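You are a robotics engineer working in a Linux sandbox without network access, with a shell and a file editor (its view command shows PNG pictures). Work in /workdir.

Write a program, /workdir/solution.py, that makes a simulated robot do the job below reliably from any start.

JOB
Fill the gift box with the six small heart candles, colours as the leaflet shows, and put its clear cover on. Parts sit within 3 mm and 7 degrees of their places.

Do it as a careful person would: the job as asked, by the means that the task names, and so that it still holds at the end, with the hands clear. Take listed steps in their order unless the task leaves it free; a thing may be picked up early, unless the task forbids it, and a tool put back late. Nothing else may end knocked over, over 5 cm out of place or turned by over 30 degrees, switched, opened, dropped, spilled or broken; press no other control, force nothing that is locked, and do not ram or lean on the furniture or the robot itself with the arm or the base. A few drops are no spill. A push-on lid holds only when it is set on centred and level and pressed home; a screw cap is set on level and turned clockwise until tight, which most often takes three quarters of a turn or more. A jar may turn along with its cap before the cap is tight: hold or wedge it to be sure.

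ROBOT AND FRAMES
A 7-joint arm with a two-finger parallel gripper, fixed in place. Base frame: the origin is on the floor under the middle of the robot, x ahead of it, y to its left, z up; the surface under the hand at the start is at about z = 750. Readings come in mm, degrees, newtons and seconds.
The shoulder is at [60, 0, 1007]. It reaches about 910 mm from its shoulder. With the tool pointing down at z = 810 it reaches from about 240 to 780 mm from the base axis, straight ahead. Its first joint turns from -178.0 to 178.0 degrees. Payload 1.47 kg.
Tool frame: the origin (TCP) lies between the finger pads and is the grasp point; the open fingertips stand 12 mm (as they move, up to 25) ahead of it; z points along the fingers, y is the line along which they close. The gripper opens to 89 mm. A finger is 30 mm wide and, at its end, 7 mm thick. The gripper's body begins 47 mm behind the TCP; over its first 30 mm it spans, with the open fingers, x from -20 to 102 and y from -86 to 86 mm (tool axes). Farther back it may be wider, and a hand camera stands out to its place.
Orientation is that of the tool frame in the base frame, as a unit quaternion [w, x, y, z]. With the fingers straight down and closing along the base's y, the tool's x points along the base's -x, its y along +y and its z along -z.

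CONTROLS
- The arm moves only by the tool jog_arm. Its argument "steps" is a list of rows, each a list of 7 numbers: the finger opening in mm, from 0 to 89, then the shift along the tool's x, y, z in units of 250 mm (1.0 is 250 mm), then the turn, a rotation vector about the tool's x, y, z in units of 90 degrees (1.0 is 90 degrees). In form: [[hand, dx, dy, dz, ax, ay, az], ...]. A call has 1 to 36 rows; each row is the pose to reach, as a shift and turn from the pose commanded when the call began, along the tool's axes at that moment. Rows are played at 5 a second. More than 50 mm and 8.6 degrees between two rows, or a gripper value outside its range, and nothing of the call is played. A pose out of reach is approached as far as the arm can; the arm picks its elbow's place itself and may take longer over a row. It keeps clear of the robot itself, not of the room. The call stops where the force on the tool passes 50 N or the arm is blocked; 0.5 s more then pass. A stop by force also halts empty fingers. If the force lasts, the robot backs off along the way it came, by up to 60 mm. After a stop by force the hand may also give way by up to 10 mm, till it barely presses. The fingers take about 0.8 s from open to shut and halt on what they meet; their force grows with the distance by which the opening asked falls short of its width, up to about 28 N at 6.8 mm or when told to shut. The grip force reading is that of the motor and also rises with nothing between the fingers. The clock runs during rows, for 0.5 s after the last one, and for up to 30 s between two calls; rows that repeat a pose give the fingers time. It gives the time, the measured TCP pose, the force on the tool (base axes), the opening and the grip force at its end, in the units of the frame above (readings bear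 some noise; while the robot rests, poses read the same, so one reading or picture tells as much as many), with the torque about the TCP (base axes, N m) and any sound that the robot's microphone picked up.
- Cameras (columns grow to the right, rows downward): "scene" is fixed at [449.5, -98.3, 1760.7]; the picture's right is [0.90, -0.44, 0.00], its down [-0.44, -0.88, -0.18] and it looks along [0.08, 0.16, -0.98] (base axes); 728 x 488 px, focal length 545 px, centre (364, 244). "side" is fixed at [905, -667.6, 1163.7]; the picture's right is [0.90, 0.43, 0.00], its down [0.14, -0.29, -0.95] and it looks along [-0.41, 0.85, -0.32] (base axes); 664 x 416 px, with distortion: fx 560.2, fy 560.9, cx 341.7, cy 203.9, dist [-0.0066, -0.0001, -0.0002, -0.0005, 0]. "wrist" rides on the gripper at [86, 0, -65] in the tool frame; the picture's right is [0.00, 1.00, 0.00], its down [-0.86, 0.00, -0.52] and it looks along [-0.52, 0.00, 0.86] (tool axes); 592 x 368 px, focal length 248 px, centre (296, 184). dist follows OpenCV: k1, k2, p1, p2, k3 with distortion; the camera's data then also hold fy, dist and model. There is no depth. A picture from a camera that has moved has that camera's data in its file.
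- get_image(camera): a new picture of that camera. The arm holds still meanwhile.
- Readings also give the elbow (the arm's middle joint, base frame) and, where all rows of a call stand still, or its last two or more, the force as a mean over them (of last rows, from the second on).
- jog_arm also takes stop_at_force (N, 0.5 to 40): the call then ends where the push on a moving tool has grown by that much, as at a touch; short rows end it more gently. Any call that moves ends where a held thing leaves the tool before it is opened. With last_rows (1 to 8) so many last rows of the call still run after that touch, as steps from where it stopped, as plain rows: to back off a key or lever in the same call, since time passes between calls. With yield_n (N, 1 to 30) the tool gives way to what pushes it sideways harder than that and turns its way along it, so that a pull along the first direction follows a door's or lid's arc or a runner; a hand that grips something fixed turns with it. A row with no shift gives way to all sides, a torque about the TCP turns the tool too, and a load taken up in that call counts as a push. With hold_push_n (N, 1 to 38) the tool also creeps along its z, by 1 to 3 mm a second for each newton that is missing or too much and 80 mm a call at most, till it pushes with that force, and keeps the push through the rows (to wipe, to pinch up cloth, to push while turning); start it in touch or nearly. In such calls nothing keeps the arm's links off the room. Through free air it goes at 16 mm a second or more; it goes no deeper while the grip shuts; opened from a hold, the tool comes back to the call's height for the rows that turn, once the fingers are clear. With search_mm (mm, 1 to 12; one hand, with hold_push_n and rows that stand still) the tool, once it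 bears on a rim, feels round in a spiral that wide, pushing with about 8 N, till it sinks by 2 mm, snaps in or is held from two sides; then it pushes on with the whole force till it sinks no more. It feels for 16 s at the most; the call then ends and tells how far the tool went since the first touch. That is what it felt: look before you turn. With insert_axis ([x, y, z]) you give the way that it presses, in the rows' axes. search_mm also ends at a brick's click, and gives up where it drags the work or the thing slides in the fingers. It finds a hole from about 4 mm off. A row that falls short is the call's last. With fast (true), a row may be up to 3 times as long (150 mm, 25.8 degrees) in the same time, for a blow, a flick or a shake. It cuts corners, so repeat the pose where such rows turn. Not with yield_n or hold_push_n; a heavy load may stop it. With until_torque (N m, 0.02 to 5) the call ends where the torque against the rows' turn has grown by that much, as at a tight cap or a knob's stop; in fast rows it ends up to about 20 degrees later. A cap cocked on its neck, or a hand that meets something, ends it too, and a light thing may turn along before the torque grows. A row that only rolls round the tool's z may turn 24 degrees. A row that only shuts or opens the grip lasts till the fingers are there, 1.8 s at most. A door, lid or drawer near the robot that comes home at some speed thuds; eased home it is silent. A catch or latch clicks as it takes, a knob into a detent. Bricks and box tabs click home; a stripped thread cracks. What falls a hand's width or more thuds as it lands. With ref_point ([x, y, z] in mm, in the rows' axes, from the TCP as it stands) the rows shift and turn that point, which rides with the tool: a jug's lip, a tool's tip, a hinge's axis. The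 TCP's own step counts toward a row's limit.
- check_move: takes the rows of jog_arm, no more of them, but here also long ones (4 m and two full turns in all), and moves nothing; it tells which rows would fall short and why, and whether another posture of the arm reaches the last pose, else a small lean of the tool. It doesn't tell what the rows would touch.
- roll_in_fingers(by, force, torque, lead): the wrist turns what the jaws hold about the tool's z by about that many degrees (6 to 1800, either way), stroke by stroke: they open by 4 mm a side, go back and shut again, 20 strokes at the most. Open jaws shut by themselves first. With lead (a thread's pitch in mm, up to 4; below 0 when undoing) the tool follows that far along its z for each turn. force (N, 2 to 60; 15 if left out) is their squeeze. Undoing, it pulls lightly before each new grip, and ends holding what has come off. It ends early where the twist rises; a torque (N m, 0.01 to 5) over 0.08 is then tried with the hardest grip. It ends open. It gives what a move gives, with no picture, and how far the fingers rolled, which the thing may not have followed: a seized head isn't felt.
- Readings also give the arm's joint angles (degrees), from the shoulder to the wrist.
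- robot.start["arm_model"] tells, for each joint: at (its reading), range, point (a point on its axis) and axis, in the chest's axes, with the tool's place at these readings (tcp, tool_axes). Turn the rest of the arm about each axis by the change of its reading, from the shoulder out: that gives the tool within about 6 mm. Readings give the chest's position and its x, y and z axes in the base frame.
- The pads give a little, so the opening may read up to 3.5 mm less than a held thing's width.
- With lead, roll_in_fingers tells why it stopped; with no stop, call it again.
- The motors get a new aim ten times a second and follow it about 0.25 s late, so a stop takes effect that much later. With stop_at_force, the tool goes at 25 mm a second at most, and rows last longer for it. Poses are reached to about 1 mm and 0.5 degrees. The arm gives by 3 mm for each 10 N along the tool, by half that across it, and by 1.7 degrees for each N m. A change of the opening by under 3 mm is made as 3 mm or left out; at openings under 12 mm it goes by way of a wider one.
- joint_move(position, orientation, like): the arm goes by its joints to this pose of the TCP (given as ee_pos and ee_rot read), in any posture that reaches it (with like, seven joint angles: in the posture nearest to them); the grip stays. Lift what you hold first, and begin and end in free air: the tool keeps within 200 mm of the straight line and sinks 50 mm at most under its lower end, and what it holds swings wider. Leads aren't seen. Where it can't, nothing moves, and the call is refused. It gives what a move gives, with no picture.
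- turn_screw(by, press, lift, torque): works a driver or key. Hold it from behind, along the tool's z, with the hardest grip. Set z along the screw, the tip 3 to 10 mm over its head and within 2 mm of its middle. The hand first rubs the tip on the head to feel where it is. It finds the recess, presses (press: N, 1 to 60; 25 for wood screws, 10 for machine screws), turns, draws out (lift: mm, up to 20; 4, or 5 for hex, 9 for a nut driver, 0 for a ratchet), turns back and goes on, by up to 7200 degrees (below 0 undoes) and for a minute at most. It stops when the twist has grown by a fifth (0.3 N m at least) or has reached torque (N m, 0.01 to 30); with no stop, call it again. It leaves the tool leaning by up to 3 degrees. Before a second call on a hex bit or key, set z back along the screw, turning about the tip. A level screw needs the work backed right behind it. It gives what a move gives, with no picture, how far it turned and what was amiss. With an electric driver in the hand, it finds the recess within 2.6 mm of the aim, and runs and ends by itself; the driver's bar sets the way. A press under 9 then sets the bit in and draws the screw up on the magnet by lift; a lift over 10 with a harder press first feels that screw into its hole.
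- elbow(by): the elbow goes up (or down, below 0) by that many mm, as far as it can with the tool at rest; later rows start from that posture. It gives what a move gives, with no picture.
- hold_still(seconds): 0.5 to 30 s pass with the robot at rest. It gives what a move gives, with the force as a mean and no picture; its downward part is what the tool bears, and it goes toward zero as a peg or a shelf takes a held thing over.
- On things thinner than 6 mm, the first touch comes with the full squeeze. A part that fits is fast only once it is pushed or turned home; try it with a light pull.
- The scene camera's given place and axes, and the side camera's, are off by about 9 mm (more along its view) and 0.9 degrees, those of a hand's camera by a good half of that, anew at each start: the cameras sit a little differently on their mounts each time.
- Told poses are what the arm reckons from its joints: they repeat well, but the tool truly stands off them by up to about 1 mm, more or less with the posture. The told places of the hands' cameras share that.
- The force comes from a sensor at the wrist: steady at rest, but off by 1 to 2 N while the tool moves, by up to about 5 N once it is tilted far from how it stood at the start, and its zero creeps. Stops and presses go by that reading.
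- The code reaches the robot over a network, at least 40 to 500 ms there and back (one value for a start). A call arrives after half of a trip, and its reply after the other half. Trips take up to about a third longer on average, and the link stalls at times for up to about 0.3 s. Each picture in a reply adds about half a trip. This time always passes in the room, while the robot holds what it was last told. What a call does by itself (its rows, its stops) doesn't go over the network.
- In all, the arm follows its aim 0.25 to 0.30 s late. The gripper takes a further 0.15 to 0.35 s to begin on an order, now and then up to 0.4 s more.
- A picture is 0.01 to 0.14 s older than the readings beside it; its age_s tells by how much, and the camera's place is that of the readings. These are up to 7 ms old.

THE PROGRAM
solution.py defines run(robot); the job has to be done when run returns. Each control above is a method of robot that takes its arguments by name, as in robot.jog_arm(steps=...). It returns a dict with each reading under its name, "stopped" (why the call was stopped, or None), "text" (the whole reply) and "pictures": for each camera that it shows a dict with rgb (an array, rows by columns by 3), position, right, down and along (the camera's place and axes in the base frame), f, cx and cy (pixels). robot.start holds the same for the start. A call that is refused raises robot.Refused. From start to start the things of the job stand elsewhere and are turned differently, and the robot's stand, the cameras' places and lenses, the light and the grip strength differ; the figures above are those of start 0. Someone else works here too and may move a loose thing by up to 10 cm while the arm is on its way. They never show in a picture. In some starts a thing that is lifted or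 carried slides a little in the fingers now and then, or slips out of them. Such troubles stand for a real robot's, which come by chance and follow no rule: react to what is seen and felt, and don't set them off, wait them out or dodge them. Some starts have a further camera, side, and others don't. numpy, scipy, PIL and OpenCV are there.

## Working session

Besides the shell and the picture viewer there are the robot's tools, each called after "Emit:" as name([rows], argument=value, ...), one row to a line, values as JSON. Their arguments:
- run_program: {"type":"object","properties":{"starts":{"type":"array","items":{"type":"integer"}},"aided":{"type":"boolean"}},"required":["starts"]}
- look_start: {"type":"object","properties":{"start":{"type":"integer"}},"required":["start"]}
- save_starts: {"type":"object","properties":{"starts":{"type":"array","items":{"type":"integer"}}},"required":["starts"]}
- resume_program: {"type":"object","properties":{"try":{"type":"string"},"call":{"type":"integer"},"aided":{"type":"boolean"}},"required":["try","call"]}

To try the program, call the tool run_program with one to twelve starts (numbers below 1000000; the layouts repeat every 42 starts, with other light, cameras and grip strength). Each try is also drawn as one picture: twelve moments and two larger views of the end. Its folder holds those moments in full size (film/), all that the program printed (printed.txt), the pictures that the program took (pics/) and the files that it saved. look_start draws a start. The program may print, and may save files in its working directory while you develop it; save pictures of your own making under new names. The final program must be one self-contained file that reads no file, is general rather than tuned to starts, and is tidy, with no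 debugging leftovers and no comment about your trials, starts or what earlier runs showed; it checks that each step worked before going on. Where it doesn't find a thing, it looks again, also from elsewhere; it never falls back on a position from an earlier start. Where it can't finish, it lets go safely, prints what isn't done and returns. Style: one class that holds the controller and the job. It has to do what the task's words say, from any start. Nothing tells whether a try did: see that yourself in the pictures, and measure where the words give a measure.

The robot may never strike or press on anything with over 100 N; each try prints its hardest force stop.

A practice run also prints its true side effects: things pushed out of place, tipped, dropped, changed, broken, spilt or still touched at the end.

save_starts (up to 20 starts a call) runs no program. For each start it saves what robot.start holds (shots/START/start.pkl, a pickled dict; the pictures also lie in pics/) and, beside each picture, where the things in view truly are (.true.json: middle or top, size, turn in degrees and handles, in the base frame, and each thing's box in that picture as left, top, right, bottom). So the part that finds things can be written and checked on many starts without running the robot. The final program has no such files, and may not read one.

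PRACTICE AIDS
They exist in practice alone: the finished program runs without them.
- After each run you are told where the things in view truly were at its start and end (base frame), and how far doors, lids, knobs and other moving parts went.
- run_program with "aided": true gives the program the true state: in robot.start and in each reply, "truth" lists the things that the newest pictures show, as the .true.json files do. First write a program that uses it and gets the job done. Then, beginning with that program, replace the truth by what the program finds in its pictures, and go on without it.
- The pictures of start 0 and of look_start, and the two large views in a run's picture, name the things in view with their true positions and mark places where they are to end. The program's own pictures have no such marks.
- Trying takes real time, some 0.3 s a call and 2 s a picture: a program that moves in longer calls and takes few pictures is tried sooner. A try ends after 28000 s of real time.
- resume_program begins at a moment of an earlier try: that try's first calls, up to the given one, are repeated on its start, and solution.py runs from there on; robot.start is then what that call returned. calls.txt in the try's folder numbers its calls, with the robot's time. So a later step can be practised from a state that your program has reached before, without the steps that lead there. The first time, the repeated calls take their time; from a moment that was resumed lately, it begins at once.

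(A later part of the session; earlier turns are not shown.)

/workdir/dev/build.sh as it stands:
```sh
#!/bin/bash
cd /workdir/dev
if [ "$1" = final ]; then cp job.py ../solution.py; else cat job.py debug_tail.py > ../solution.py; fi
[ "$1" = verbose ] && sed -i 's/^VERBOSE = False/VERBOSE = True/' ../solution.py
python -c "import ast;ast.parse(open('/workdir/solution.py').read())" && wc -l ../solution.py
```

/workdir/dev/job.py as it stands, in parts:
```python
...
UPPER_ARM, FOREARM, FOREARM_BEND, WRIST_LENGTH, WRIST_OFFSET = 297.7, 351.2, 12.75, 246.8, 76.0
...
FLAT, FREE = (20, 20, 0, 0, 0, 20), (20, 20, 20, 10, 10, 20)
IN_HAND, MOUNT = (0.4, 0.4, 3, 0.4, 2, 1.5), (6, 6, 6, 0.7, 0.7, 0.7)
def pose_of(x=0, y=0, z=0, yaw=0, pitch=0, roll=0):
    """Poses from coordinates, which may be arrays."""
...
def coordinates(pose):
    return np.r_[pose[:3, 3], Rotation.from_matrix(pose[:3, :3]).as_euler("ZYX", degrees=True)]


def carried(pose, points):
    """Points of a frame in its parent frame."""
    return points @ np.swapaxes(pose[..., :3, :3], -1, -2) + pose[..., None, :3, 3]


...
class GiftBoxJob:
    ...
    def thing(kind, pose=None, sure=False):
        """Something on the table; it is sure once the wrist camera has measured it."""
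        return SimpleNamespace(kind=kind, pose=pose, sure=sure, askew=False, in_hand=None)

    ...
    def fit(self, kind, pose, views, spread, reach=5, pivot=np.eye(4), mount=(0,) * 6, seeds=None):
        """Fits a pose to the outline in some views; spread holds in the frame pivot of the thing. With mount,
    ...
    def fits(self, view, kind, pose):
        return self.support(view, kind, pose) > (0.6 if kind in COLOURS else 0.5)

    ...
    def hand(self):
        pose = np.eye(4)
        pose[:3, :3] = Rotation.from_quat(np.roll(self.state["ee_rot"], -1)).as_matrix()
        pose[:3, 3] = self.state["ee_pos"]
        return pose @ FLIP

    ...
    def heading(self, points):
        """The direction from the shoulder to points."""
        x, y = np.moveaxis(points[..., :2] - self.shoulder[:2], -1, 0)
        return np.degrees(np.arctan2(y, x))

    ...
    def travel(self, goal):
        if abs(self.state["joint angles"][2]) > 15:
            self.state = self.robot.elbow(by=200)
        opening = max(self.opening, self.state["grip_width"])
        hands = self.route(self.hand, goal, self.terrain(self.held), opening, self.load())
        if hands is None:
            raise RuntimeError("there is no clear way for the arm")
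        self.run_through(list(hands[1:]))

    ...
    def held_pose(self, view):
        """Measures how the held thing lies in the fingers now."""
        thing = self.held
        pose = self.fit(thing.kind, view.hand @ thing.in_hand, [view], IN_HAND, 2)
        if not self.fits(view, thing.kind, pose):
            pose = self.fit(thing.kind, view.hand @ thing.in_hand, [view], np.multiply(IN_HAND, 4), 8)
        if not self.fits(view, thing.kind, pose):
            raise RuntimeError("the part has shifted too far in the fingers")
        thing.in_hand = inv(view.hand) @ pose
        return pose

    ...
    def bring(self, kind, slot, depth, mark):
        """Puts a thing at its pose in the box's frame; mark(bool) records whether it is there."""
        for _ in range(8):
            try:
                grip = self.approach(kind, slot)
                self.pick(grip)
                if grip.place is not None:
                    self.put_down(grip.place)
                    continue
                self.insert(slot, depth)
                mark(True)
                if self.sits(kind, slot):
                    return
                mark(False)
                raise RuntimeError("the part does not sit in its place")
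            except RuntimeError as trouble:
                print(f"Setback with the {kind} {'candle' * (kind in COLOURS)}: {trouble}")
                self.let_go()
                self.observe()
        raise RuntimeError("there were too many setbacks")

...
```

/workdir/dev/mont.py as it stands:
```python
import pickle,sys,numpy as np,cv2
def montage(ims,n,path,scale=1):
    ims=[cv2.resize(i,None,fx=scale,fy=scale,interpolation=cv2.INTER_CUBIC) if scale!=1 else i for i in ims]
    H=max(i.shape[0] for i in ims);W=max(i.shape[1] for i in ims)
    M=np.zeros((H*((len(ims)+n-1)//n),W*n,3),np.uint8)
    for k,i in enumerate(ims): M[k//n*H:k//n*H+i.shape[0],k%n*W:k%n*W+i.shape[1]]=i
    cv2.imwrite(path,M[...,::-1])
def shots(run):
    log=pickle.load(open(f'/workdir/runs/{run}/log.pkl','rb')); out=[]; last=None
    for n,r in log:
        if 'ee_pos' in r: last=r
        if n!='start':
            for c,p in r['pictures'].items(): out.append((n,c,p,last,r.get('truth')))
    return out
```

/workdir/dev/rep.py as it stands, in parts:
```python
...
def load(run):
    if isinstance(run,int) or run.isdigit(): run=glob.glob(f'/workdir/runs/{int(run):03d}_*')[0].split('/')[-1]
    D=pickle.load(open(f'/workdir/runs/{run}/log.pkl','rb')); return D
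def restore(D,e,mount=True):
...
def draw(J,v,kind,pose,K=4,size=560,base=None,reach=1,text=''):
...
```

```bash
cd /workdir/dev; python - <<'E'
s=open('job.py').read()
s=s.replace('''        if abs(self.state["joint angles"][2]) > 15:
            self.state = self.robot.elbow(by=200)
''','''        outward = pose_of(yaw=self.heading(carried(self.hand, np.array([[0, 0, WRIST_LENGTH]]))[0]))
        if abs((self.state["elbow"] - self.shoulder) @ outward[:3, 1]) > 110:
            self.state = self.robot.elbow(by=200)
''')
s=s.replace('''        thing = self.held
        pose = self.fit(thing.kind, view.hand @ thing.in_hand, [view], IN_HAND, 2)
        if not self.fits(view, thing.kind, pose):
            pose = self.fit(thing.kind, view.hand @ thing.in_hand, [view], np.multiply(IN_HAND, 4), 8)
''','''        thing = self.held
        grip = inv(thing.in_hand)
        pivot = pose_of(*carried(grip, np.array([[0, 0, -18.0]]))[0], coordinates(grip)[3])
        pose = self.fit(thing.kind, view.hand @ thing.in_hand, [view], IN_HAND, 2, pivot)
        if not self.fits(view, thing.kind, pose):
            pose = self.fit(thing.kind, view.hand @ thing.in_hand, [view], np.multiply(IN_HAND, 4), 8, pivot)
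''')
s=s.replace("for _ in range(8):\n            try:\n                grip = self.approach","for _ in range(14):\n            try:\n                grip = self.approach")
open('job.py','w').write(s)
E
./build.sh
```

```text
1241 ../solution.py
```

Emit:
run_program(starts=[0,1,2,3], aided=true)

```text
start 0: the program ran to its end; ended at 214 s after 152 calls; force stops 0; side effects: none; picture: runs/009_start0/film.png
truly, at the start (base frame, mm): heart gift box middle [588.0, 143.0, 759.0], turned -48.0 degrees; small red heart candle middle [504.0, 297.0, 762.0], turned 151.0 degrees; small purple heart candle middle [374.0, 185.0, 762.0], turned 15.0 degrees; small teal heart candle middle [490.0, 38.0, 762.0], turned 57.0 degrees; small teal heart candle middle [576.0, -38.0, 762.0], turned -118.0 degrees; small red heart candle middle [387.0, 300.0, 762.0], turned -125.0 degrees; small purple heart candle middle [438.0, 371.0, 762.0], turned 166.0 degrees; clear gift box cover middle [750.0, -61.0, 780.0], turned 48.0 degrees
truly, at the end (base frame, mm): heart gift box middle [588.0, 144.0, 759.0], turned -48.0 degrees; small red heart candle middle [562.0, 120.0, 771.0], turned -49.0 degrees; small purple heart candle middle [609.0, 68.0, 771.0], turned -49.0 degrees; small teal heart candle middle [515.0, 174.0, 771.0], turned -49.0 degrees; small teal heart candle middle [659.0, 113.0, 771.0], turned -48.0 degrees; small red heart candle middle [566.0, 218.0, 771.0], turned -48.0 degrees; small purple heart candle middle [613.0, 166.0, 771.0], turned -48.0 degrees; clear gift box cover middle [588.0, 144.0, 785.0], turned -48.0 degrees; gift box leaflet middle [835.0, 216.0, 883.0], turned -45.0 degrees
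116] jog_arm n=5 t=172.8 pos=[616.1, 75.1, 795.6] w=46.8 F=[0.1, 0.2, 0.5] q=[-4, 30, 13, 106, -9, 44, -28] stopped in row 5: the force on the tool changed by as much as was aske
  lower left 3.2
  [119] SITS True [-0.1 -0.6  0.1] sup0.70/1.00 purple[607.9  68.1   9.  -48.1   0.    0. ] err[-1.1  0.1  0. ] yaw0.9 tilt0 t 176.0
[119] CHOOSE cover [749.6 -61.5  48.3] grip [90.  5.] stage None 0.1s
  hover cover[748.9 -61.3   0.   48.4   0.    0. ] err[-1.1 -0.3  0. ] yaw0.4 tilt0
  lower left 0.3
  held w 50.0 vs plan [ 0.1  0.8 -0.5 -0.   0.3  0.2]
  [128] inhand change [ 0.  -0.3  0.1 -0.   0.  -0.6] sup0.95/0.91 cover[586.1 142.8  50.8 -48.2   0.1  -0.7] err[-0.6  0.1 -0.2] yaw-0.2 tilt0 | box[587.5 143.7   0.  -48.2   0.    0. ] err[-0.5 -0.3  0.5] yaw-0.2 tilt0 0.92
  [131] inhand change [ 0.  -0.   0.  -0.   0.  -0.1] sup0.95/0.92 cover[587.5 144.   26.5 -48.2   0.1   0.2] err[-0.5 -0.1  0.5] yaw-0.2 tilt1 | box[589.3 145.7   0.  -48.3   0.    0. ] err[1.3 1.7 0.5] yaw-0.3 tilt0 0.73
  [134] inhand change [ 0.  -0.   0.  -0.   0.  -0.1] sup0.95/0.92 cover[589.9 146.2  26.5 -48.2   0.1   0.1] err[-1.1  0.2  0.5] yaw-0.2 tilt1 | box[587.5 143.7   0.  -48.2   0.    0. ] err[-0.5 -0.3  0.5] yaw-0.2 tilt0 0.78
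  [137] inhand change [0. 0. 0. 0. 0. 0.] sup0.95/0.92 cover[587.  143.3  26.2 -48.1  -0.   -0.4] err[-0.8  0.4  0.2] yaw-0.1 tilt0 | box[588.8 145.2   0.  -48.2   0.    0. ] err[0.8 1.2 0.5] yaw-0.2 tilt0 0.72
  [140] inhand change [ 0. -0.  0. -0.  0. -0.] sup0.95/0.92 cover[588.6 145.2  24.7 -48.2   0.2   0.1] err[-0.4  0.1 -0.3] yaw-0.2 tilt1 | box[590.8 146.8   0.  -48.2   0.    0. ] err[2.8 2.8 0.5] yaw-0.2 tilt0 0.68
  [143] inhand change [ 0. -0.  0. -0.  0. -0.] sup0.95/0.92 cover[591.1 147.7  26.  -48.2   0.2   0.1] err[-0.8 -0.4 -0. ] yaw-0.2 tilt1 | box[587.5 143.8   0.  -48.2   0.    0. ] err[-0.5 -0.2  0.5] yaw-0.2 tilt0 0.79
  [146] inhand change [ 0.  0. -0. -0.  0.  0.] sup0.95/0.92 cover[587.1 144.5  25.1 -48.3   0.4   0.2] err[-0.8  0.3  0.1] yaw-0.3 tilt1 | box[587.5 144.    0.  -48.2   0.    0. ] err[-0.5  0.   0.5] yaw-0.2 tilt0 0.71
  [148] jog_arm n=6 t=207.4 pos=[589.4, 145.1, 824.5] w=50.0 F=[-0.1, 0.2, -1.3] q=[4, 28, 14, 103, -11, 54, -19] stopped in row 6: the force on the tool changed by as much as was aske
  lower left 3.7
  [151] SITS True [-0.  -0.1  0.1] sup0.73/1.00 cover[587.5 143.8   5.  -48.1   0.    0. ] err[-0.5 -0.2 -0. ] yaw-0.1 tilt0 t 211.0
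The box is filled and its cover is on.
calls 152 clock 213.9 cpu 12

start 1: the program ran to its end; ended at 420 s after 263 calls; force stops 0; side effects: none; picture: runs/009_start1/film.png
truly, at the start (base frame, mm): heart gift box middle [698.0, 209.0, 759.0], turned -45.0 degrees; small red heart candle middle [458.0, 361.0, 762.0], turned 87.0 degrees; small purple heart candle middle [532.0, 432.0, 762.0], turned -127.0 degrees; small teal heart candle middle [507.0, 292.0, 762.0], turned -125.0 degrees; small teal heart candle middle [537.0, 144.0, 762.0], turned -89.0 degrees; small red heart candle middle [593.0, 497.0, 762.0], turned 3.0 degrees; small purple heart candle middle [603.0, 356.0, 762.0], turned -103.0 degrees; clear gift box cover middle [808.0, 8.0, 780.0], turned 46.0 degrees
truly, at the end (base frame, mm): heart gift box middle [701.0, 212.0, 759.0], turned -45.0 degrees; small red heart candle middle [674.0, 285.0, 771.0], turned -47.0 degrees; small purple heart candle middle [724.0, 235.0, 771.0], turned -45.0 degrees; small teal heart candle middle [773.0, 186.0, 771.0], turned -45.0 degrees; small teal heart candle middle [626.0, 237.0, 771.0], turned -45.0 degrees; small red heart candle middle [676.0, 188.0, 771.0], turned -46.0 degrees; small purple heart candle middle [725.0, 137.0, 771.0], turned -46.0 degrees; clear gift box cover middle [701.0, 212.0, 785.0], turned -45.0 degrees
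 None 0.1s
  hover purple[ 586.9  343.7    0.  -158.7    0.     0. ] err[-0.1 -0.3  0. ] yaw0.3 tilt0
  lower left 0.4
  held w 46.7 vs plan [ 0.6 -0.3  0.2  0.9 -0.   0. ]
  [221] inhand change [ 0.2  0.2  0.2 -0.3 -0.1 -0.8] sup0.97/0.72 purple[726.2 138.9  54.1 -45.8  -0.1  -0.6] err[ 0.3 -0.   0.1] yaw0.2 tilt0 | box[700.7 211.8   0.  -45.2   0.    0. ] err[-0.3 -0.2  0.5] yaw-0.2 tilt0 0.86
  [224] inhand change [ 0.1  0.1  0.1  0.1 -0.  -0.1] sup0.93/0.72 purple[726.  138.6  26.  -45.   -0.1   0. ] err[1.  0.6 0. ] yaw1.0 tilt1 | box[700.9 212.2   0.  -45.2   0.    0. ] err[-0.1  0.2  0.5] yaw-0.2 tilt0 0.78
  lower left 2.9
  [229] SITS True [ 0.1 -0.8 -0.5] sup0.72/1.00 purple[725.3 137.7   9.  -45.7   0.    0. ] err[ 0.3  0.7 -0. ] yaw0.3 tilt0 t 363.9
[229] CHOOSE cover [808.5   8.3  46.1] grip [-90. -25.] stage [505.6 345.2  40. ] 0.2s
  hover cover[808.5   8.5   0.   46.1   0.    0. ] err[0.5 0.5 0. ] yaw0.1 tilt0
  lower left -0.7
  held w 49.9 vs plan [-0.7  0.1 -0.3  0.   0.   0. ]
  [238] jog_arm n=15 t=382.8 pos=[505.4, 348.6, 821.3] w=49.9 F=[-1.0, -0.3, 1.3] q=[56, 31, -11, 102, -24, 52, 112] stopped in row 14: the force on the tool changed by as much as was ask
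  lower left 11.5
[241] CHOOSE cover [507.1 346.   40.3] grip [90.  0.] stage None 0.1s
  hover cover[507.3 345.7   0.   40.3   0.    0. ] err[ 0.3 -0.3  0. ] yaw0.3 tilt0
  lower left -0.2
  held w 49.9 vs plan [ 0.4 -0.   0.2  0.1  0.2  0.2]
  [251] inhand change [-0.  -0.1  0.2  0.   0.  -0.4] sup0.96/0.89 cover[701.9 214.3  49.7 -44.6   0.3  -0.5] err[ 0.2  0.3 -0.3] yaw0.4 tilt0 | box[701.9 213.4   0.  -44.8   0.    0. ] err[0.9 1.4 0.5] yaw0.2 tilt0 0.77
  [254] inhand change [-0.  -0.   0.  -0.   0.  -0.1] sup0.96/0.89 cover[702.4 213.3  26.3 -44.6  -0.   -0.2] err[0.5 0.4 0.3] yaw0.4 tilt0 | box[700.8 212.1   0.  -45.2   0.    0. ] err[-0.2  0.1  0.5] yaw-0.2 tilt0 0.83
  [257] inhand change [0. 0. 0. 0. 0. 0.] sup0.96/0.89 cover[701.6 212.2  25.7 -45.1  -0.4   0.2] err[ 0.4  0.3 -0.3] yaw-0.1 tilt1 | box[700.7 212.5   0.  -45.1   0.    0. ] err[-0.3  0.5  0.5] yaw-0.1 tilt0 0.76
  [259] jog_arm n=6 t=412.7 pos=[701.9, 212.6, 822.1] w=49.9 F=[0.2, 0.0, 0.7] q=[15, 50, 6, 67, -6, 63, -24] stopped in row 6: the force on the tool changed by as much as was aske
  lower left 2.5
  [262] SITS True [ 0.4 -0.1  0.1] sup0.77/1.00 cover[701.  211.9   5.  -45.1   0.    0. ] err[ 0.  -0.1 -0. ] yaw-0.1 tilt0 t 416.0
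The box is filled and its cover is on.
calls 263 clock 419.8 cpu 24

start 2: the program ran to its end; ended at 821 s after 679 calls; force stops 0; side effects: none; picture: runs/009_start2/film.png
truly, at the start (base frame, mm): heart gift box middle [673.0, 134.0, 759.0], turned -40.0 degrees; small red heart candle middle [550.0, 61.0, 762.0], turned 137.0 degrees; small purple heart candle middle [446.0, 318.0, 762.0], turned -175.0 degrees; small teal heart candle middle [546.0, 395.0, 762.0], turned -40.0 degrees; small teal heart candle middle [558.0, 292.0, 762.0], turned -166.0 degrees; small red heart candle middle [401.0, 239.0, 762.0], turned -63.0 degrees; small purple heart candle middle [493.0, 106.0, 762.0], turned 159.0 degrees; clear gift box cover middle [800.0, -40.0, 780.0], turned 44.0 degrees; toy frog middle [565.0, 569.0, 814.0], turned -59.0 degrees; toy mouse middle [533.0, 610.0, 803.0], turned -59.0 degrees; toy crab middle [475.0, 654.0, 797.0], turned -53.0 degrees; toy duck middle [510.0, 635.0, 792.0], turned -53.0 degrees; toy lamb middle [449.0, 679.0, 796.0], turned -53.0 degrees; pink bauble middle [371.0, 697.0, 785.0], turned -45.0 degrees; toy pig middle [574.0, 644.0, 847.0], turned -59.0 degrees; toy owl middle [609.0, 610.0, 846.0], turned -59.0 degrees
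truly, at the end (base frame, mm): heart gift box middle [675.0, 136.0, 759.0], turned -40.0 degrees; small red heart candle middle [652.0, 109.0, 771.0], turned -41.0 degrees; small purple heart candle middle [696.0, 161.0, 771.0], turned -41.0 degrees; small teal heart candle middle [750.0, 116.0, 771.0], turned -41.0 degrees; small teal heart candle middle [598.0, 154.0, 771.0], turned -40.0 degrees; small red heart candle middle [642.0, 206.0, 771.0], turned -40.0 degrees; small purple heart candle middle [706.0, 64.0, 771.0], turned -41.0 degrees; clear gift box cover middle [674.0, 136.0, 785.0], turned -40.0 degrees
3.8   0.    0. ] err[ 0.5 -0.  -0. ] yaw-0.2 tilt0
  lower left 0.0
  held w 49.9 vs plan [-0.5  0.1 -0.5  0.  -0.1 -0.1]
  [649] inhand change [ 0.  -0.6 -0.3 -0.   0.  -0.6] sup0.95/0.94 cover[675.1 133.7  49.3 -39.8   0.   -0.7] err[ 0.4 -0.  -0.7] yaw0.2 tilt0 | box[675.4 135.4   0.  -40.3   0.    0. ] err[ 0.4 -0.6  0.5] yaw-0.3 tilt0 0.84
  [652] inhand change [ 0.  -0.   0.  -0.   0.  -0.1] sup0.96/0.94 cover[674.8 135.5  26.  -40.3  -0.1  -0.1] err[-0.2 -0.4 -0. ] yaw-0.3 tilt1 | box[676.3 137.4   0.  -40.3   0.    0. ] err[1.3 1.4 0.5] yaw-0.3 tilt0 0.67
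  [655] inhand change [ 0.  0.  0. -0.  0. -0.] sup0.95/0.94 cover[676.2 136.2  26.4 -40.3  -0.1  -0.1] err[ 0.3 -0.8 -0.6] yaw-0.3 tilt1 | box[677.4 138.2   0.  -40.3   0.    0. ] err[2.4 2.2 0.5] yaw-0.3 tilt0 0.62
  [658] inhand change [ 0.  0.  0. -0.  0.  0.] sup0.95/0.94 cover[678.  139.5  26.3 -40.3   0.2   0.3] err[-0.  -0.7 -0.7] yaw-0.3 tilt1 | box[675.4 135.1   0.  -40.2   0.    0. ] err[ 0.4 -0.9  0.5] yaw-0.2 tilt0 0.70
  [661] inhand change [ 0. -0.  0. -0.  0. -0.] sup0.96/0.94 cover[675.2 134.5  26.2 -40.3  -0.   -0.1] err[ 0.2 -0.5 -0.8] yaw-0.3 tilt1 | box[676.6 137.    0.  -40.2   0.    0. ] err[1.6 1.  0.5] yaw-0.2 tilt0 0.62
  [664] inhand change [ 0. -0. -0. -0.  0. -0.] sup0.95/0.94 cover[677.3 136.5  26.6 -40.3  -0.5   0.1] err[ 0.1 -0.4 -0.4] yaw-0.3 tilt1 | box[678.3 138.6   0.  -40.4   0.    0. ] err[3.3 2.6 0.5] yaw-0.4 tilt0 0.62
  [667] inhand change [ 0. -0. -0. -0.  0. -0.] sup0.97/0.94 cover[677.9 138.2  25.3 -40.3  -0.   -0.2] err[-0.1 -0.7 -0.7] yaw-0.3 tilt1 | box[679.2 140.4   0.  -40.3   0.    0. ] err[4.2 4.4 0.5] yaw-0.3 tilt0 0.64
  [670] inhand change [ 0.  0.  0. -0.  0.  0.] sup0.96/0.94 cover[679.6 140.8  26.1 -40.3   0.3   0.3] err[ 0.6 -0.4  0.1] yaw-0.3 tilt1 | box[675.2 135.2   0.  -40.2   0.    0. ] err[ 0.2 -0.8  0.5] yaw-0.2 tilt0 0.72
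  [673] inhand change [ 0. -0. -0. -0.  0. -0.] sup0.93/0.94 cover[675.2 136.2  26.3 -40.3  -0.2   0.5] err[-0.   0.  -0.7] yaw-0.3 tilt1 | box[674.9 135.4   0.  -40.2   0.    0. ] err[-0.1 -0.6  0.5] yaw-0.2 tilt0 0.66
  [675] jog_arm n=6 t=814.2 pos=[674.4, 137.0, 825.9] w=49.9 F=[-0.4, -0.1, 0.8] q=[11, 52, 8, 62, -14, 79, -29] stopped in row 6: the force on the tool changed by as much as was aske
  lower left 2.5
  [678] SITS True [-0.4 -0.4 -0.1] sup0.78/1.00 cover[674.5 135.4   5.  -40.2   0.    0. ] err[ 0.5 -0.6 -0. ] yaw-0.2 tilt0 t 817.4
The box is filled and its cover is on.
calls 679 clock 820.6 cpu 49

start 3: the program ran to its end; ended at 604 s after 459 calls; force stops 0; side effects: none; picture: runs/009_start3/film.png
truly, at the start (base frame, mm): heart gift box middle [641.0, 175.0, 759.0], turned -45.0 degrees; small red heart candle middle [579.0, 50.0, 762.0], turned 109.0 degrees; small purple heart candle middle [574.0, 466.0, 762.0], turned -142.0 degrees; small teal heart candle middle [549.0, 362.0, 762.0], turned -137.0 degrees; small teal heart candle middle [354.0, 263.0, 762.0], turned -133.0 degrees; small red heart candle middle [462.0, 263.0, 762.0], turned -124.0 degrees; small purple heart candle middle [401.0, 188.0, 762.0], turned -145.0 degrees; clear gift box cover middle [783.0, -17.0, 780.0], turned 47.0 degrees
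truly, at the end (base frame, mm): heart gift box middle [649.0, 178.0, 759.0], turned -45.0 degrees; small red heart candle middle [579.0, 50.0, 762.0], turned 109.0 degrees; small purple heart candle middle [503.0, 268.0, 762.0], turned 1.0 degrees; small teal heart candle middle [549.0, 362.0, 762.0], turned -137.0 degrees; small teal heart candle middle [354.0, 263.0, 762.0], turned -133.0 degrees; small red heart candle middle [622.0, 251.0, 771.0], turned -44.0 degrees; small purple heart candle middle [401.0, 188.0, 762.0], turned -145.0 degrees; clear gift box cover middle [783.0, -17.0, 780.0], turned 47.0 degrees; gift box leaflet middle [835.0, 267.0, 883.0], turned -43.0 degrees; toy frog middle [530.0, 605.0, 814.0], turned -59.0 degrees; toy mouse middle [498.0, 645.0, 803.0], turned -59.0 degrees; toy owl middle [573.0, 646.0, 846.0], turned -59.0 degrees; toy duck middle [475.0, 670.0, 792.0], turned -53.0 degrees; toy pig middle [539.0, 679.0, 847.0], turned -59.0 degrees; clear display stand middle [501.0, 679.0, 783.0], turned -45.0 degrees; toy crab middle [440.0, 689.0, 797.0], turned -53.0 degrees
24, 45, -9, 80, 11, 54, 127] stopped in row 3: the force on the tool changed by as much as was aske
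  lower left 14.1
Setback with the purple candle: the part did not go into its place
  [426] jog_arm n=14 t=564.4 pos=[504.3, 275.4, 786.3] w=46.7 F=[0.0, -0.2, -0.2] q=[31, 25, 0, 116, 4, 39, 98] stopped in row 12: the force on the tool changed by as much as was ask
  lower left 13.5
[430] CHOOSE purple [502.4 267.7   0.6] grip [-70.   0.] stage None 0.2s
  hover purple[502.6 267.6   0.    0.8   0.    0. ] err[-1.4  0.6  0. ] yaw-0.2 tilt0
  lower left -0.6
  held w 46.7 vs plan [-0.6 -2.4  0.5  0.3  0.   0.1]
  [439] inhand change [ 0.5 -0.6  0.5 -0.2 -0.7 -1.6] sup0.94/0.72 purple[671.1 203.5  53.6 -45.2  -0.5  -1.6] err[-1.8 -0.2  0.6] yaw-0.2 tilt0 | box[647.5 179.    0.  -45.1   0.    0. ] err[-0.5  1.   0.5] yaw-0.1 tilt0 0.75
  [442] inhand change [ 0.3 -0.9  0.8 -0.3 -0.3 -0.9] sup0.96/0.72 purple[671.6 201.9  27.3 -45.5  -0.   -0.7] err[-2.2 -0.9  2.3] yaw-0.5 tilt2 | box[647.4 179.1   0.  -45.1   0.    0. ] err[-0.6  1.1  0.5] yaw-0.1 tilt0 0.64
  [444] jog_arm n=5 t=585.4 pos=[679.4, 209.1, 804.4] w=46.7 F=[-0.3, 0.2, 0.6] q=[25, 45, -10, 79, 10, 55, 127] stopped in row 3: the force on the tool changed by as much as was aske
  lower left 13.7
  [446] inhand change [ 0.3 -0.3  0.3  0.3 -0.2 -0.3] sup0.98/0.72 purple[670.6 202.3  29.2 -44.7  -0.3  -0.3] err[-1.4 -0.6  2.2] yaw-0.7 tilt3 | box[647.4 179.1   0.  -45.1   0.    0. ] err[-0.6  1.1  0.5] yaw-0.1 tilt0 0.63
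  [448] jog_arm n=5 t=589.1 pos=[679.7, 209.2, 804.5] w=46.7 F=[-0.5, -0.1, 0.7] q=[25, 45, -9, 79, 11, 55, 127] stopped in row 3: the force on the tool changed by as much as was aske
  lower left 14.1
  [450] inhand change [ 0.1 -0.   0.1 -0.2  0.1  0.3] sup0.95/0.72 purple[671.6 202.6  29.6 -45.4   0.2   0.3] err[-1.4 -1.5  2.6] yaw-0.4 tilt3 | box[648.  179.1   0.  -45.1   0.    0. ] err[-1.   1.1  0.5] yaw-0.1 tilt0 0.67
  [452] jog_arm n=5 t=593.0 pos=[680.4, 209.8, 804.4] w=46.7 F=[0.3, 0.1, 0.8] q=[25, 46, -10, 79, 11, 55, 127] stopped in row 4: the force on the tool changed by as much as was aske
  lower left 14.0
Setback with the purple candle: the part did not go into its place
  [455] jog_arm n=15 t=600.0 pos=[504.1, 276.2, 786.3] w=46.7 F=[0.1, 0.0, -0.2] q=[31, 25, 0, 116, 4, 39, 98] stopped in row 13: the force on the tool changed by as much as was ask
  lower left 14.0
Stopped: there were too many setbacks. Not done: 5 candles and the cover.
calls 459 clock 603.4 cpu 32
```

```bash
cd /workdir/runs; for s in 0 1 2 3; do echo "== $s"; grep -c "" 009_start$s/printed.txt; grep -E "Setback|CAL|SITS|Could" 009_start$s/printed.txt | cut -c1-170 | uniq -c; done
```

```text
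== 0
81
      1 CAL True [5.46, -3.71, 5.38, 0.06, 0.28, -0.28] box[587.1 143.5   0.  -48.3   0.    0. ] err[-0.9  0.5  0.5] yaw-0.3 tilt0 leaflet False [886.4  81.1 750.  -46.8   0.    
      1   [31] SITS True [-0.  -0.3  0.4] sup0.68/1.00 red[565.5 218.1   9.  -47.9   0.    0. ] err[-0.5  0.1  0. ] yaw1.1 tilt0 t 55.1
      1   [50] SITS True [ 0.2 -0.5  0.9] sup0.68/1.00 purple[612.2 165.1   9.  -47.3   0.    0. ] err[-0.8  0.1  0. ] yaw0.7 tilt0 t 82.0
      1   [67] SITS True [ 0.  -1.1  1. ] sup0.74/1.00 teal[658.3 112.8   9.  -47.1   0.    0. ] err[-0.7 -0.2  0. ] yaw0.9 tilt0 t 104.4
      1   [84] SITS True [-0.9 -0.3  0.2] sup0.73/1.00 teal[514.8 173.8   9.  -47.9   0.    0. ] err[-0.2 -0.2  0. ] yaw1.1 tilt0 t 127.8
      1   [102] SITS True [ 0.3 -0.5  0.1] sup0.70/1.00 red[561.8 120.3   9.  -48.1   0.    0. ] err[-0.2  0.3  0. ] yaw0.9 tilt0 t 154.7
      1   [119] SITS True [-0.1 -0.6  0.1] sup0.70/1.00 purple[607.9  68.1   9.  -48.1   0.    0. ] err[-1.1  0.1  0. ] yaw0.9 tilt0 t 176.0
      1   [151] SITS True [-0.  -0.1  0.1] sup0.73/1.00 cover[587.5 143.8   5.  -48.1   0.    0. ] err[-0.5 -0.2 -0. ] yaw-0.1 tilt0 t 211.0
== 1
147
      1 CAL False [0.0, 0.0, 0.0, 0.0, 0.0, 0.0] box[695.8 208.4   0.  135.5   0.    0. ] err[-2.2 -0.6  0.5] yaw-179.5 tilt0 leaflet False [969.7 159.3 750.  -44.    0.    0. ]
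      1 CAL True [0.32, -2.99, -3.69, 0.04, -0.26, -0.15] box[698.3 209.3   0.  -44.6   0.    0. ] err[0.3 0.3 0.5] yaw0.4 tilt0 leaflet False [969.6 159.3 750.  -44.    0.    0.
      1   [45] SITS True [-0.8 -0.5 -1.4] sup0.73/1.00 red[671.4 284.    9.  -46.4   0.    0. ] err[0.4 1.  0. ] yaw0.6 tilt0 t 81.8
      3 Setback with the purple candle: the part did not go into its place
      1   [161] SITS True [-0.2 -0.1 -3. ] sup0.71/1.00 purple[723.6 235.6   9.  -48.2   0.    0. ] err[-0.4  1.6 -0. ] yaw-3.2 tilt0 t 269.0
      1   [178] SITS True [-0.5 -0.2  0.6] sup0.87/1.00 teal[772.9 186.1   9.  -44.5   0.    0. ] err[-0.1  0.1 -0. ] yaw0.5 tilt0 t 293.1
      1   [195] SITS True [-0.  -0.   0.7] sup0.71/1.00 teal[627.  237.9   9.  -44.5   0.    0. ] err[ 1.   0.9 -0. ] yaw0.5 tilt0 t 315.3
      1   [212] SITS True [-0.3 -0.5 -0.2] sup0.85/1.00 red[676.  187.8   9.  -45.4   0.    0. ] err[-0.  -0.2 -0. ] yaw0.6 tilt0 t 338.9
      1   [229] SITS True [ 0.1 -0.8 -0.5] sup0.72/1.00 purple[725.3 137.7   9.  -45.7   0.    0. ] err[ 0.3  0.7 -0. ] yaw0.3 tilt0 t 363.9
      1   [262] SITS True [ 0.4 -0.1  0.1] sup0.77/1.00 cover[701.  211.9   5.  -45.1   0.    0. ] err[ 0.  -0.1 -0. ] yaw-0.1 tilt0 t 416.0
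== 2
264
      1 CAL True [-0.27, 9.35, 1.85, 0.35, -0.18, 0.15] box[672.8 133.6   0.  -40.3   0.    0. ] err[-0.2 -0.4  0.5] yaw-0.3 tilt0 leaflet True [959.8  76.5 750.  -45.    0.    0
      1   [28] SITS True [ 0.3 -0.5  0.4] sup0.70/1.00 red[640.3 205.1   9.  -39.9   0.    0. ] err[0.3 0.1 0. ] yaw0.1 tilt0 t 46.9
     11 Setback with the purple candle: the part did not go into its place
      1   [568] SITS True [-0.2 -0.4  1.1] sup0.75/1.00 purple[695.8 160.6   9.  -39.2   0.    0. ] err[-0.2 -0.4  0. ] yaw1.8 tilt0 t 675.7
      1   [585] SITS True [ 0.4 -0.   0.3] sup0.84/1.00 teal[750.7 115.6   9.  -39.7   0.    0. ] err[ 0.7 -0.4  0. ] yaw1.3 tilt0 t 697.9
      1   [602] SITS True [-0.3 -1.1  0.5] sup0.83/1.00 teal[598.5 153.4   9.  -39.6   0.    0. ] err[ 0.5 -0.6  0. ] yaw0.4 tilt0 t 722.3
      1   [621] SITS True [-0.1 -0.2  0.7] sup0.73/1.00 red[652.7 109.    9.  -39.6   0.    0. ] err[ 0.7 -0.   0. ] yaw1.4 tilt0 t 751.0
      1   [640] SITS True [ 0.  -0.3  0. ] sup0.71/1.00 purple[706.5  63.7   9.  -40.1   0.    0. ] err[ 0.5 -0.3  0. ] yaw0.9 tilt0 t 779.0
      1   [678] SITS True [-0.4 -0.4 -0.1] sup0.78/1.00 cover[674.5 135.4   5.  -40.2   0.    0. ] err[ 0.5 -0.6 -0. ] yaw-0.2 tilt0 t 817.4
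== 3
264
      1 CAL True [0.62, 2.8, -1.6, 0.6, 0.11, -0.24] box[640.4 174.9   0.  -44.8   0.    0. ] err[-0.6 -0.1  0.5] yaw0.2 tilt0 leaflet True [892.9 136.5 750.  -42.9   0.    0. ]
      1   [32] SITS True [-0.2 -0.8  2.4] sup0.63/1.00 red[615.6 250.1   9.  -42.8   0.    0. ] err[-0.4  0.1  0. ] yaw1.2 tilt0 t 65.8
     14 Setback with the purple candle: the part did not go into its place
```

```bash
cd /workdir/runs; cut -c1-250 009_start3/printed.txt | head -70
```

```text
  [1] joint_move n=0 t=3.9 pos=[319.8, -203.5, 1020.0] w=88.8 F=[0.2, -0.1, 0.3] q=[-36, -29, -1, 135, -1, 74, 1] 
CAL True [0.62, 2.8, -1.6, 0.6, 0.11, -0.24] box[640.4 174.9   0.  -44.8   0.    0. ] err[-0.6 -0.1  0.5] yaw0.2 tilt0 leaflet True [892.9 136.5 750.  -42.9   0.    0. ]
    True cover[782.7 -15.4   0.   47.8   0.    0. ] err[-0.3  1.6  0. ] yaw0.8 tilt0
    True red[ 461.8  262.2    0.  -123.8    0.     0. ] err[-0.2 -0.8  0. ] yaw0.2 tilt0
    True purple[ 573.4  464.3    0.  -141.4    0.     0. ] err[-0.6 -1.7  0. ] yaw0.6 tilt0
    True teal[ 354.6  261.5    0.  -132.7    0.     0. ] err[ 0.6 -1.5  0. ] yaw0.3 tilt0
    True purple[ 400.4  187.3    0.  -142.8    0.     0. ] err[-0.6 -0.7  0. ] yaw2.2 tilt0
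    True teal[ 548.3  361.3    0.  -137.5    0.     0. ] err[-0.7 -0.7  0. ] yaw-0.5 tilt0
    True red[578.6  50.5   0.  110.    0.    0. ] err[-0.4  0.5  0. ] yaw1.0 tilt0
The leaflet shows ['red', 'purple', 'teal'] behind ['teal', 'red', 'purple']
[13] CHOOSE red [ 461.8  262.2 -123.8] grip [-70.   0.] stage None 0.2s
  hover red[ 460.8  263.     0.  -122.8    0.     0. ] err[-1.2 -0.   0. ] yaw1.2 tilt0
  lower left 0.8
  held w 46.7 vs plan [-1.1 -0.5 -0.3 -0.8 -0.  -0. ]
  [24] inhand change [-0.1 -0.2  0.1 -0.2 -0.4 -0.8] sup0.95/0.73 red[614.5 248.   55.  -45.   -0.7  -1. ] err[-1.5  0.2  1. ] yaw0.0 tilt0 | box[640.7 175.3   0.  -44.9   0.    0. ] err[-0.3  0.3  0.5] yaw0.1 tilt0 0.83
  [27] inhand change [-0.1 -0.6  0.6 -0.9 -0.4 -1.2] sup0.86/0.72 red[615.  249.   26.5 -45.8  -0.3  -1.1] err[-1.9  0.2  1.5] yaw-0.8 tilt1 | box[640.7 175.3   0.  -44.9   0.    0. ] err[-0.3  0.3  0.5] yaw0.1 tilt0 0.75
  [29] jog_arm n=5 t=62.5 pos=[621.7, 253.0, 795.8] w=46.7 F=[-0.3, -0.1, 0.5] q=[23, 38, 1, 92, 2, 48, 136] stopped in row 5: the force on the tool changed by as much as was aske
  lower left 3.7
  [32] SITS True [-0.2 -0.8  2.4] sup0.63/1.00 red[615.6 250.1   9.  -42.8   0.    0. ] err[-0.4  0.1  0. ] yaw1.2 tilt0 t 65.8
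[32] CHOOSE purple [ 570.8  462.9 -142.1] grip [-70.   0.] stage None 0.4s
  hover purple[ 573.3  465.8    0.  -140.2    0.     0. ] err[-0.7 -0.2  0. ] yaw1.8 tilt0
  lower left 0.1
  held w 46.7 vs plan [-0.5 -0.4 -0.4  0.  -0.1 -0.1]
  [43] inhand change [-0.4 -0.6  0.3 -1.4 -0.3 -0.9] sup0.93/0.71 purple[665.6 200.5  54.8 -46.6  -0.2  -0.6] err[-1.3 -0.4  0.8] yaw-0.6 tilt0 | box[641.7 177.1   0.  -45.3   0.    0. ] err[-0.3  1.1  0.5] yaw-0.3 tilt0 0.69
  [46] inhand change [ 0.3 -0.9  0.7 -0.4 -0.4 -0.9] sup0.95/0.71 purple[664.5 200.8  26.1 -45.4   0.1  -0.7] err[-1.4 -0.1  1.1] yaw-0.4 tilt1 | box[641.5 177.5   0.  -45.3   0.    0. ] err[-0.5  1.5  0.5] yaw-0.3 tilt0 0.54
  [48] jog_arm n=5 t=97.7 pos=[673.7, 206.2, 805.2] w=46.7 F=[-0.2, -0.1, 1.0] q=[10, 44, 11, 81, -8, 54, 136] stopped in row 4: the force on the tool changed by as much as was aske
  lower left 13.3
  [50] inhand change [ 0.1 -0.4  0.4 -0.2 -0.1 -0.2] sup0.96/0.71 purple[665.6 200.7  28.5 -45.6  -0.4  -0.2] err[-1.5 -1.3  1.5] yaw-0.6 tilt2 | box[641.6 177.4   0.  -45.3   0.    0. ] err[-0.4  0.4  0.5] yaw-0.3 tilt0 0.61
  [52] jog_arm n=5 t=101.4 pos=[673.1, 206.0, 805.4] w=46.7 F=[-0.2, 0.1, 0.6] q=[10, 44, 11, 82, -7, 54, 135] stopped in row 3: the force on the tool changed by as much as was aske
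  lower left 14.1
  [54] inhand change [ 0.  -0.1  0.2 -0.1  0.1  0.2] sup0.97/0.71 purple[665.6 201.2  28.6 -45.2   0.2   0.3] err[-1.4 -0.9  1.6] yaw-1.2 tilt3 | box[641.5 177.7   0.  -45.3   0.    0. ] err[-0.5  0.7  0.5] yaw-0.3 tilt0 0.57
  [56] jog_arm n=5 t=105.1 pos=[672.8, 206.8, 805.3] w=46.7 F=[-0.2, 0.1, 1.1] q=[10, 44, 11, 81, -7, 55, 135] stopped in row 3: the force on the tool changed by as much as was aske
  lower left 13.8
Setback with the purple candle: the part did not go into its place
  [59] jog_arm n=15 t=112.1 pos=[503.8, 275.0, 786.7] w=46.7 F=[-0.1, 0.0, 0.1] q=[9, 26, 23, 116, -13, 39, 108] stopped in row 13: the force on the tool changed by as much as was ask
  lower left 13.5
[63] CHOOSE purple [501.9 267.9   1.3] grip [-70.   0.] stage None 0.2s
  hover purple[501.8 267.8   0.    1.    0.    0. ] err[-1.2  0.8  0. ] yaw-0.0 tilt0
  lower left -0.2
  held w 46.7 vs plan [-0.2 -2.3  0.1  0.3  0.  -0.2]
  [72] inhand change [ 0.1 -0.7  0.5 -0.5 -0.4 -1.1] sup0.95/0.72 purple[665.1 201.2  54.7 -45.6  -0.4  -0.8] err[-1.8  0.4  0.7] yaw-0.6 tilt0 | box[641.8 177.2   0.  -45.3   0.    0. ] err[-0.2  0.2  0.5] yaw-0.3 tilt0 0.80
  [75] inhand change [ 0.3 -1.   0.9 -0.1 -0.5 -1.2] sup0.96/0.72 purple[664.9 199.3  26.6 -45.2  -0.1  -1.4] err[-1.9 -0.4  1.6] yaw-0.2 tilt1 | box[641.3 177.4   0.  -45.3   0.    0. ] err[-0.7  0.4  0.5] yaw-0.3 tilt0 0.55
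  [78] inhand change [ 0.1 -0.3  0.2 -0.3 -0.  -0.1] sup0.98/0.72 purple[665.3 201.1  26.4 -45.5  -0.3  -0.1] err[-1.8 -0.9  1.4] yaw-0.5 tilt2 | box[641.5 177.5   0.  -45.3   0.    0. ] err[-0.5  0.5  0.5] yaw-0.3 tilt0 0.57
  [80] jog_arm n=5 t=136.1 pos=[674.2, 207.2, 804.8] w=46.7 F=[-0.5, 0.0, 0.7] q=[10, 44, 11, 82, -6, 53, 136] stopped in row 4: the force on the tool changed by as much as was aske
  lower left 13.9
  [82] inhand change [ 0.1 -0.1  0.2  0.2 -0.1 -0. ] sup0.98/0.72 purple[666.  200.5  29.2 -45.3   0.1   0.1] err[-2.  -1.5  2.2] yaw-0.3 tilt3 | box[642.1 177.3   0.  -45.3   0.    0. ] err[-0.9  0.3  0.5] yaw-0.3 tilt0 0.58
  [84] jog_arm n=5 t=139.8 pos=[674.3, 207.3, 804.8] w=46.7 F=[-0.4, -0.2, 1.0] q=[10, 44, 10, 82, -6, 53, 136] stopped in row 3: the force on the tool changed by as much as was aske
  lower left 14.2
  [86] inhand change [ 0.  -0.1  0.1  0.  -0.1 -0. ] sup0.98/0.72 purple[666.3 200.8  28.9 -45.3   0.    0.1] err[-1.8 -1.2  1.9] yaw-0.3 tilt3 | box[642.  177.4   0.  -45.3   0.    0. ] err[-1.   0.4  0.5] yaw-0.3 tilt0 0.58
  [88] jog_arm n=5 t=143.6 pos=[674.3, 208.3, 804.3] w=46.7 F=[-0.4, 0.1, 1.2] q=[11, 44, 10, 82, -6, 53, 137] stopped in row 3: the force on the tool changed by as much as was aske
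  lower left 13.9
Setback with the purple candle: the part did not go into its place
  [91] jog_arm n=15 t=150.6 pos=[504.1, 275.3, 786.7] w=46.7 F=[0.1, -0.2, 0.4] q=[10, 26, 22, 116, -11, 39, 108] stopped in row 13: the force on the tool changed by as much as was ask
  lower left 14.2
[95] CHOOSE purple [502.2 267.5   1. ] grip [-70.   0.] stage None 0.2s
  hover purple[502.1 267.5   0.    1.3   0.    0. ] err[-0.9  0.5  0. ] yaw0.3 tilt0
  lower left -0.3
  held w 46.7 vs plan [-0.6 -1.7  0.5 -0.3  0.1 -0. ]
  [104] inhand change [ 0.2 -0.5  0.4 -0.2 -0.7 -1.5] sup0.93/0.72 purple[665.3 200.8  54.7 -45.5  -1.   -1.5] err[-1.6  0.2  0.7] yaw-0.5 tilt0 | box[641.9 177.3   0.  -45.2   0.    0. ] err[-1.1  0.3  0.5] yaw-0.2 tilt0 0.66
  [107] inhand change [ 0.2 -0.9  0.7 -0.5 -0.3 -0.8] sup0.95/0.72 purple[665.8 200.2  26.7 -45.4  -0.2  -0.6] err[-2.1 -0.7  1.7] yaw-0.4 tilt2 | box[641.8 177.4   0.  -45.3   0.    0. ] err[-1.2  0.4  0.5] yaw-0.3 tilt0 0.57
  [109] jog_arm n=5 t=171.8 pos=[674.3, 206.8, 804.7] w=46.7 F=[-0.6, -0.3, 1.0] q=[11, 44, 10, 81, -6, 54, 136] stopped in row 3: the force on the tool changed by as much as was aske
  lower left 13.6
  [111] inhand change [ 0.2 -0.2  0.3  0.   0.   0.1] sup0.97/0.72 purple[665.5 200.8  28.6 -45.4  -0.1  -0.1] err[-1.5 -1.2  1.6] yaw-0.4 tilt2 | box[641.7 177.6   0.  -45.4   0.    0. ] err[-1.3  0.6  0.5] yaw-0.4 tilt0 0.57
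  [113] jog_arm n=5 t=175.8 pos=[674.2, 206.9, 804.8] w=46.7 F=[-0.6, 0.0, 1.0] q=[11, 44, 9, 81, -6, 54, 136] stopped in row 4: the force on the tool changed by as much as was aske
  lower left 14.0
  [115] inhand change [ 0.1 -0.1  0.2 -0.   0.   0.1] sup0.98/0.72 purple[665.9 201.1  29.  -45.4  -0.1   0. ] err[-2.2 -0.9  2. ] yaw-0.4 tilt2 | box[641.8 177.6   0.  -45.3   0.    0. ] err[-1.2  0.6  0.5] yaw-0.3 tilt0 0.58
  [117] jog_arm n=5 t=179.8 pos=[674.3, 207.3, 804.7] w=46.7 F=[-0.4, -0.5, 0.5] q=[11, 44, 9, 82, -6, 53, 136] stopped in row 3: the force on the tool changed by as much as was aske
  lower left 14.6
Setback with the purple candle: the part did not go into its place
  [120] jog_arm n=15 t=186.7 pos=[503.9, 275.0, 786.1] w=46.7 F=[-0.1, -0.2, -0.2] q=[11, 26, 20, 116, -11, 39, 107] stopped in row 13: the force on the tool changed by as much as was ask
```

```bash
cd /workdir/dev; cat > t3.py <<'E'
from rep import *
D=load('009_start3')
ims=[]
L=D['log']
idx=[i for i,e in enumerate(L) if e['n'] in range(34,52)]
for i in idx:
    e=L[i]; J,v=restore(D,e); print(e['n'],e['step'],e['held'] is not None)
    if e['held']:
        p=v.hand@J.held.in_hand
    else:
        c=min([c for c in J.candles if c.kind=='purple'],key=lambda c:norm(c.pose[:3,3]-v.hand[:3,3])); p=J.fit('purple',c.pose,[v],FLAT)
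    ims.append(draw(J,v,'purple',p,K=5,size=600,reach=2,text=str(e['n'])))
montage(ims[:6],3,'v/a.png')
E
python t3.py
```

```text
35 approach False
39 pick False
43 insert True
46 insert True
50 insert True
```

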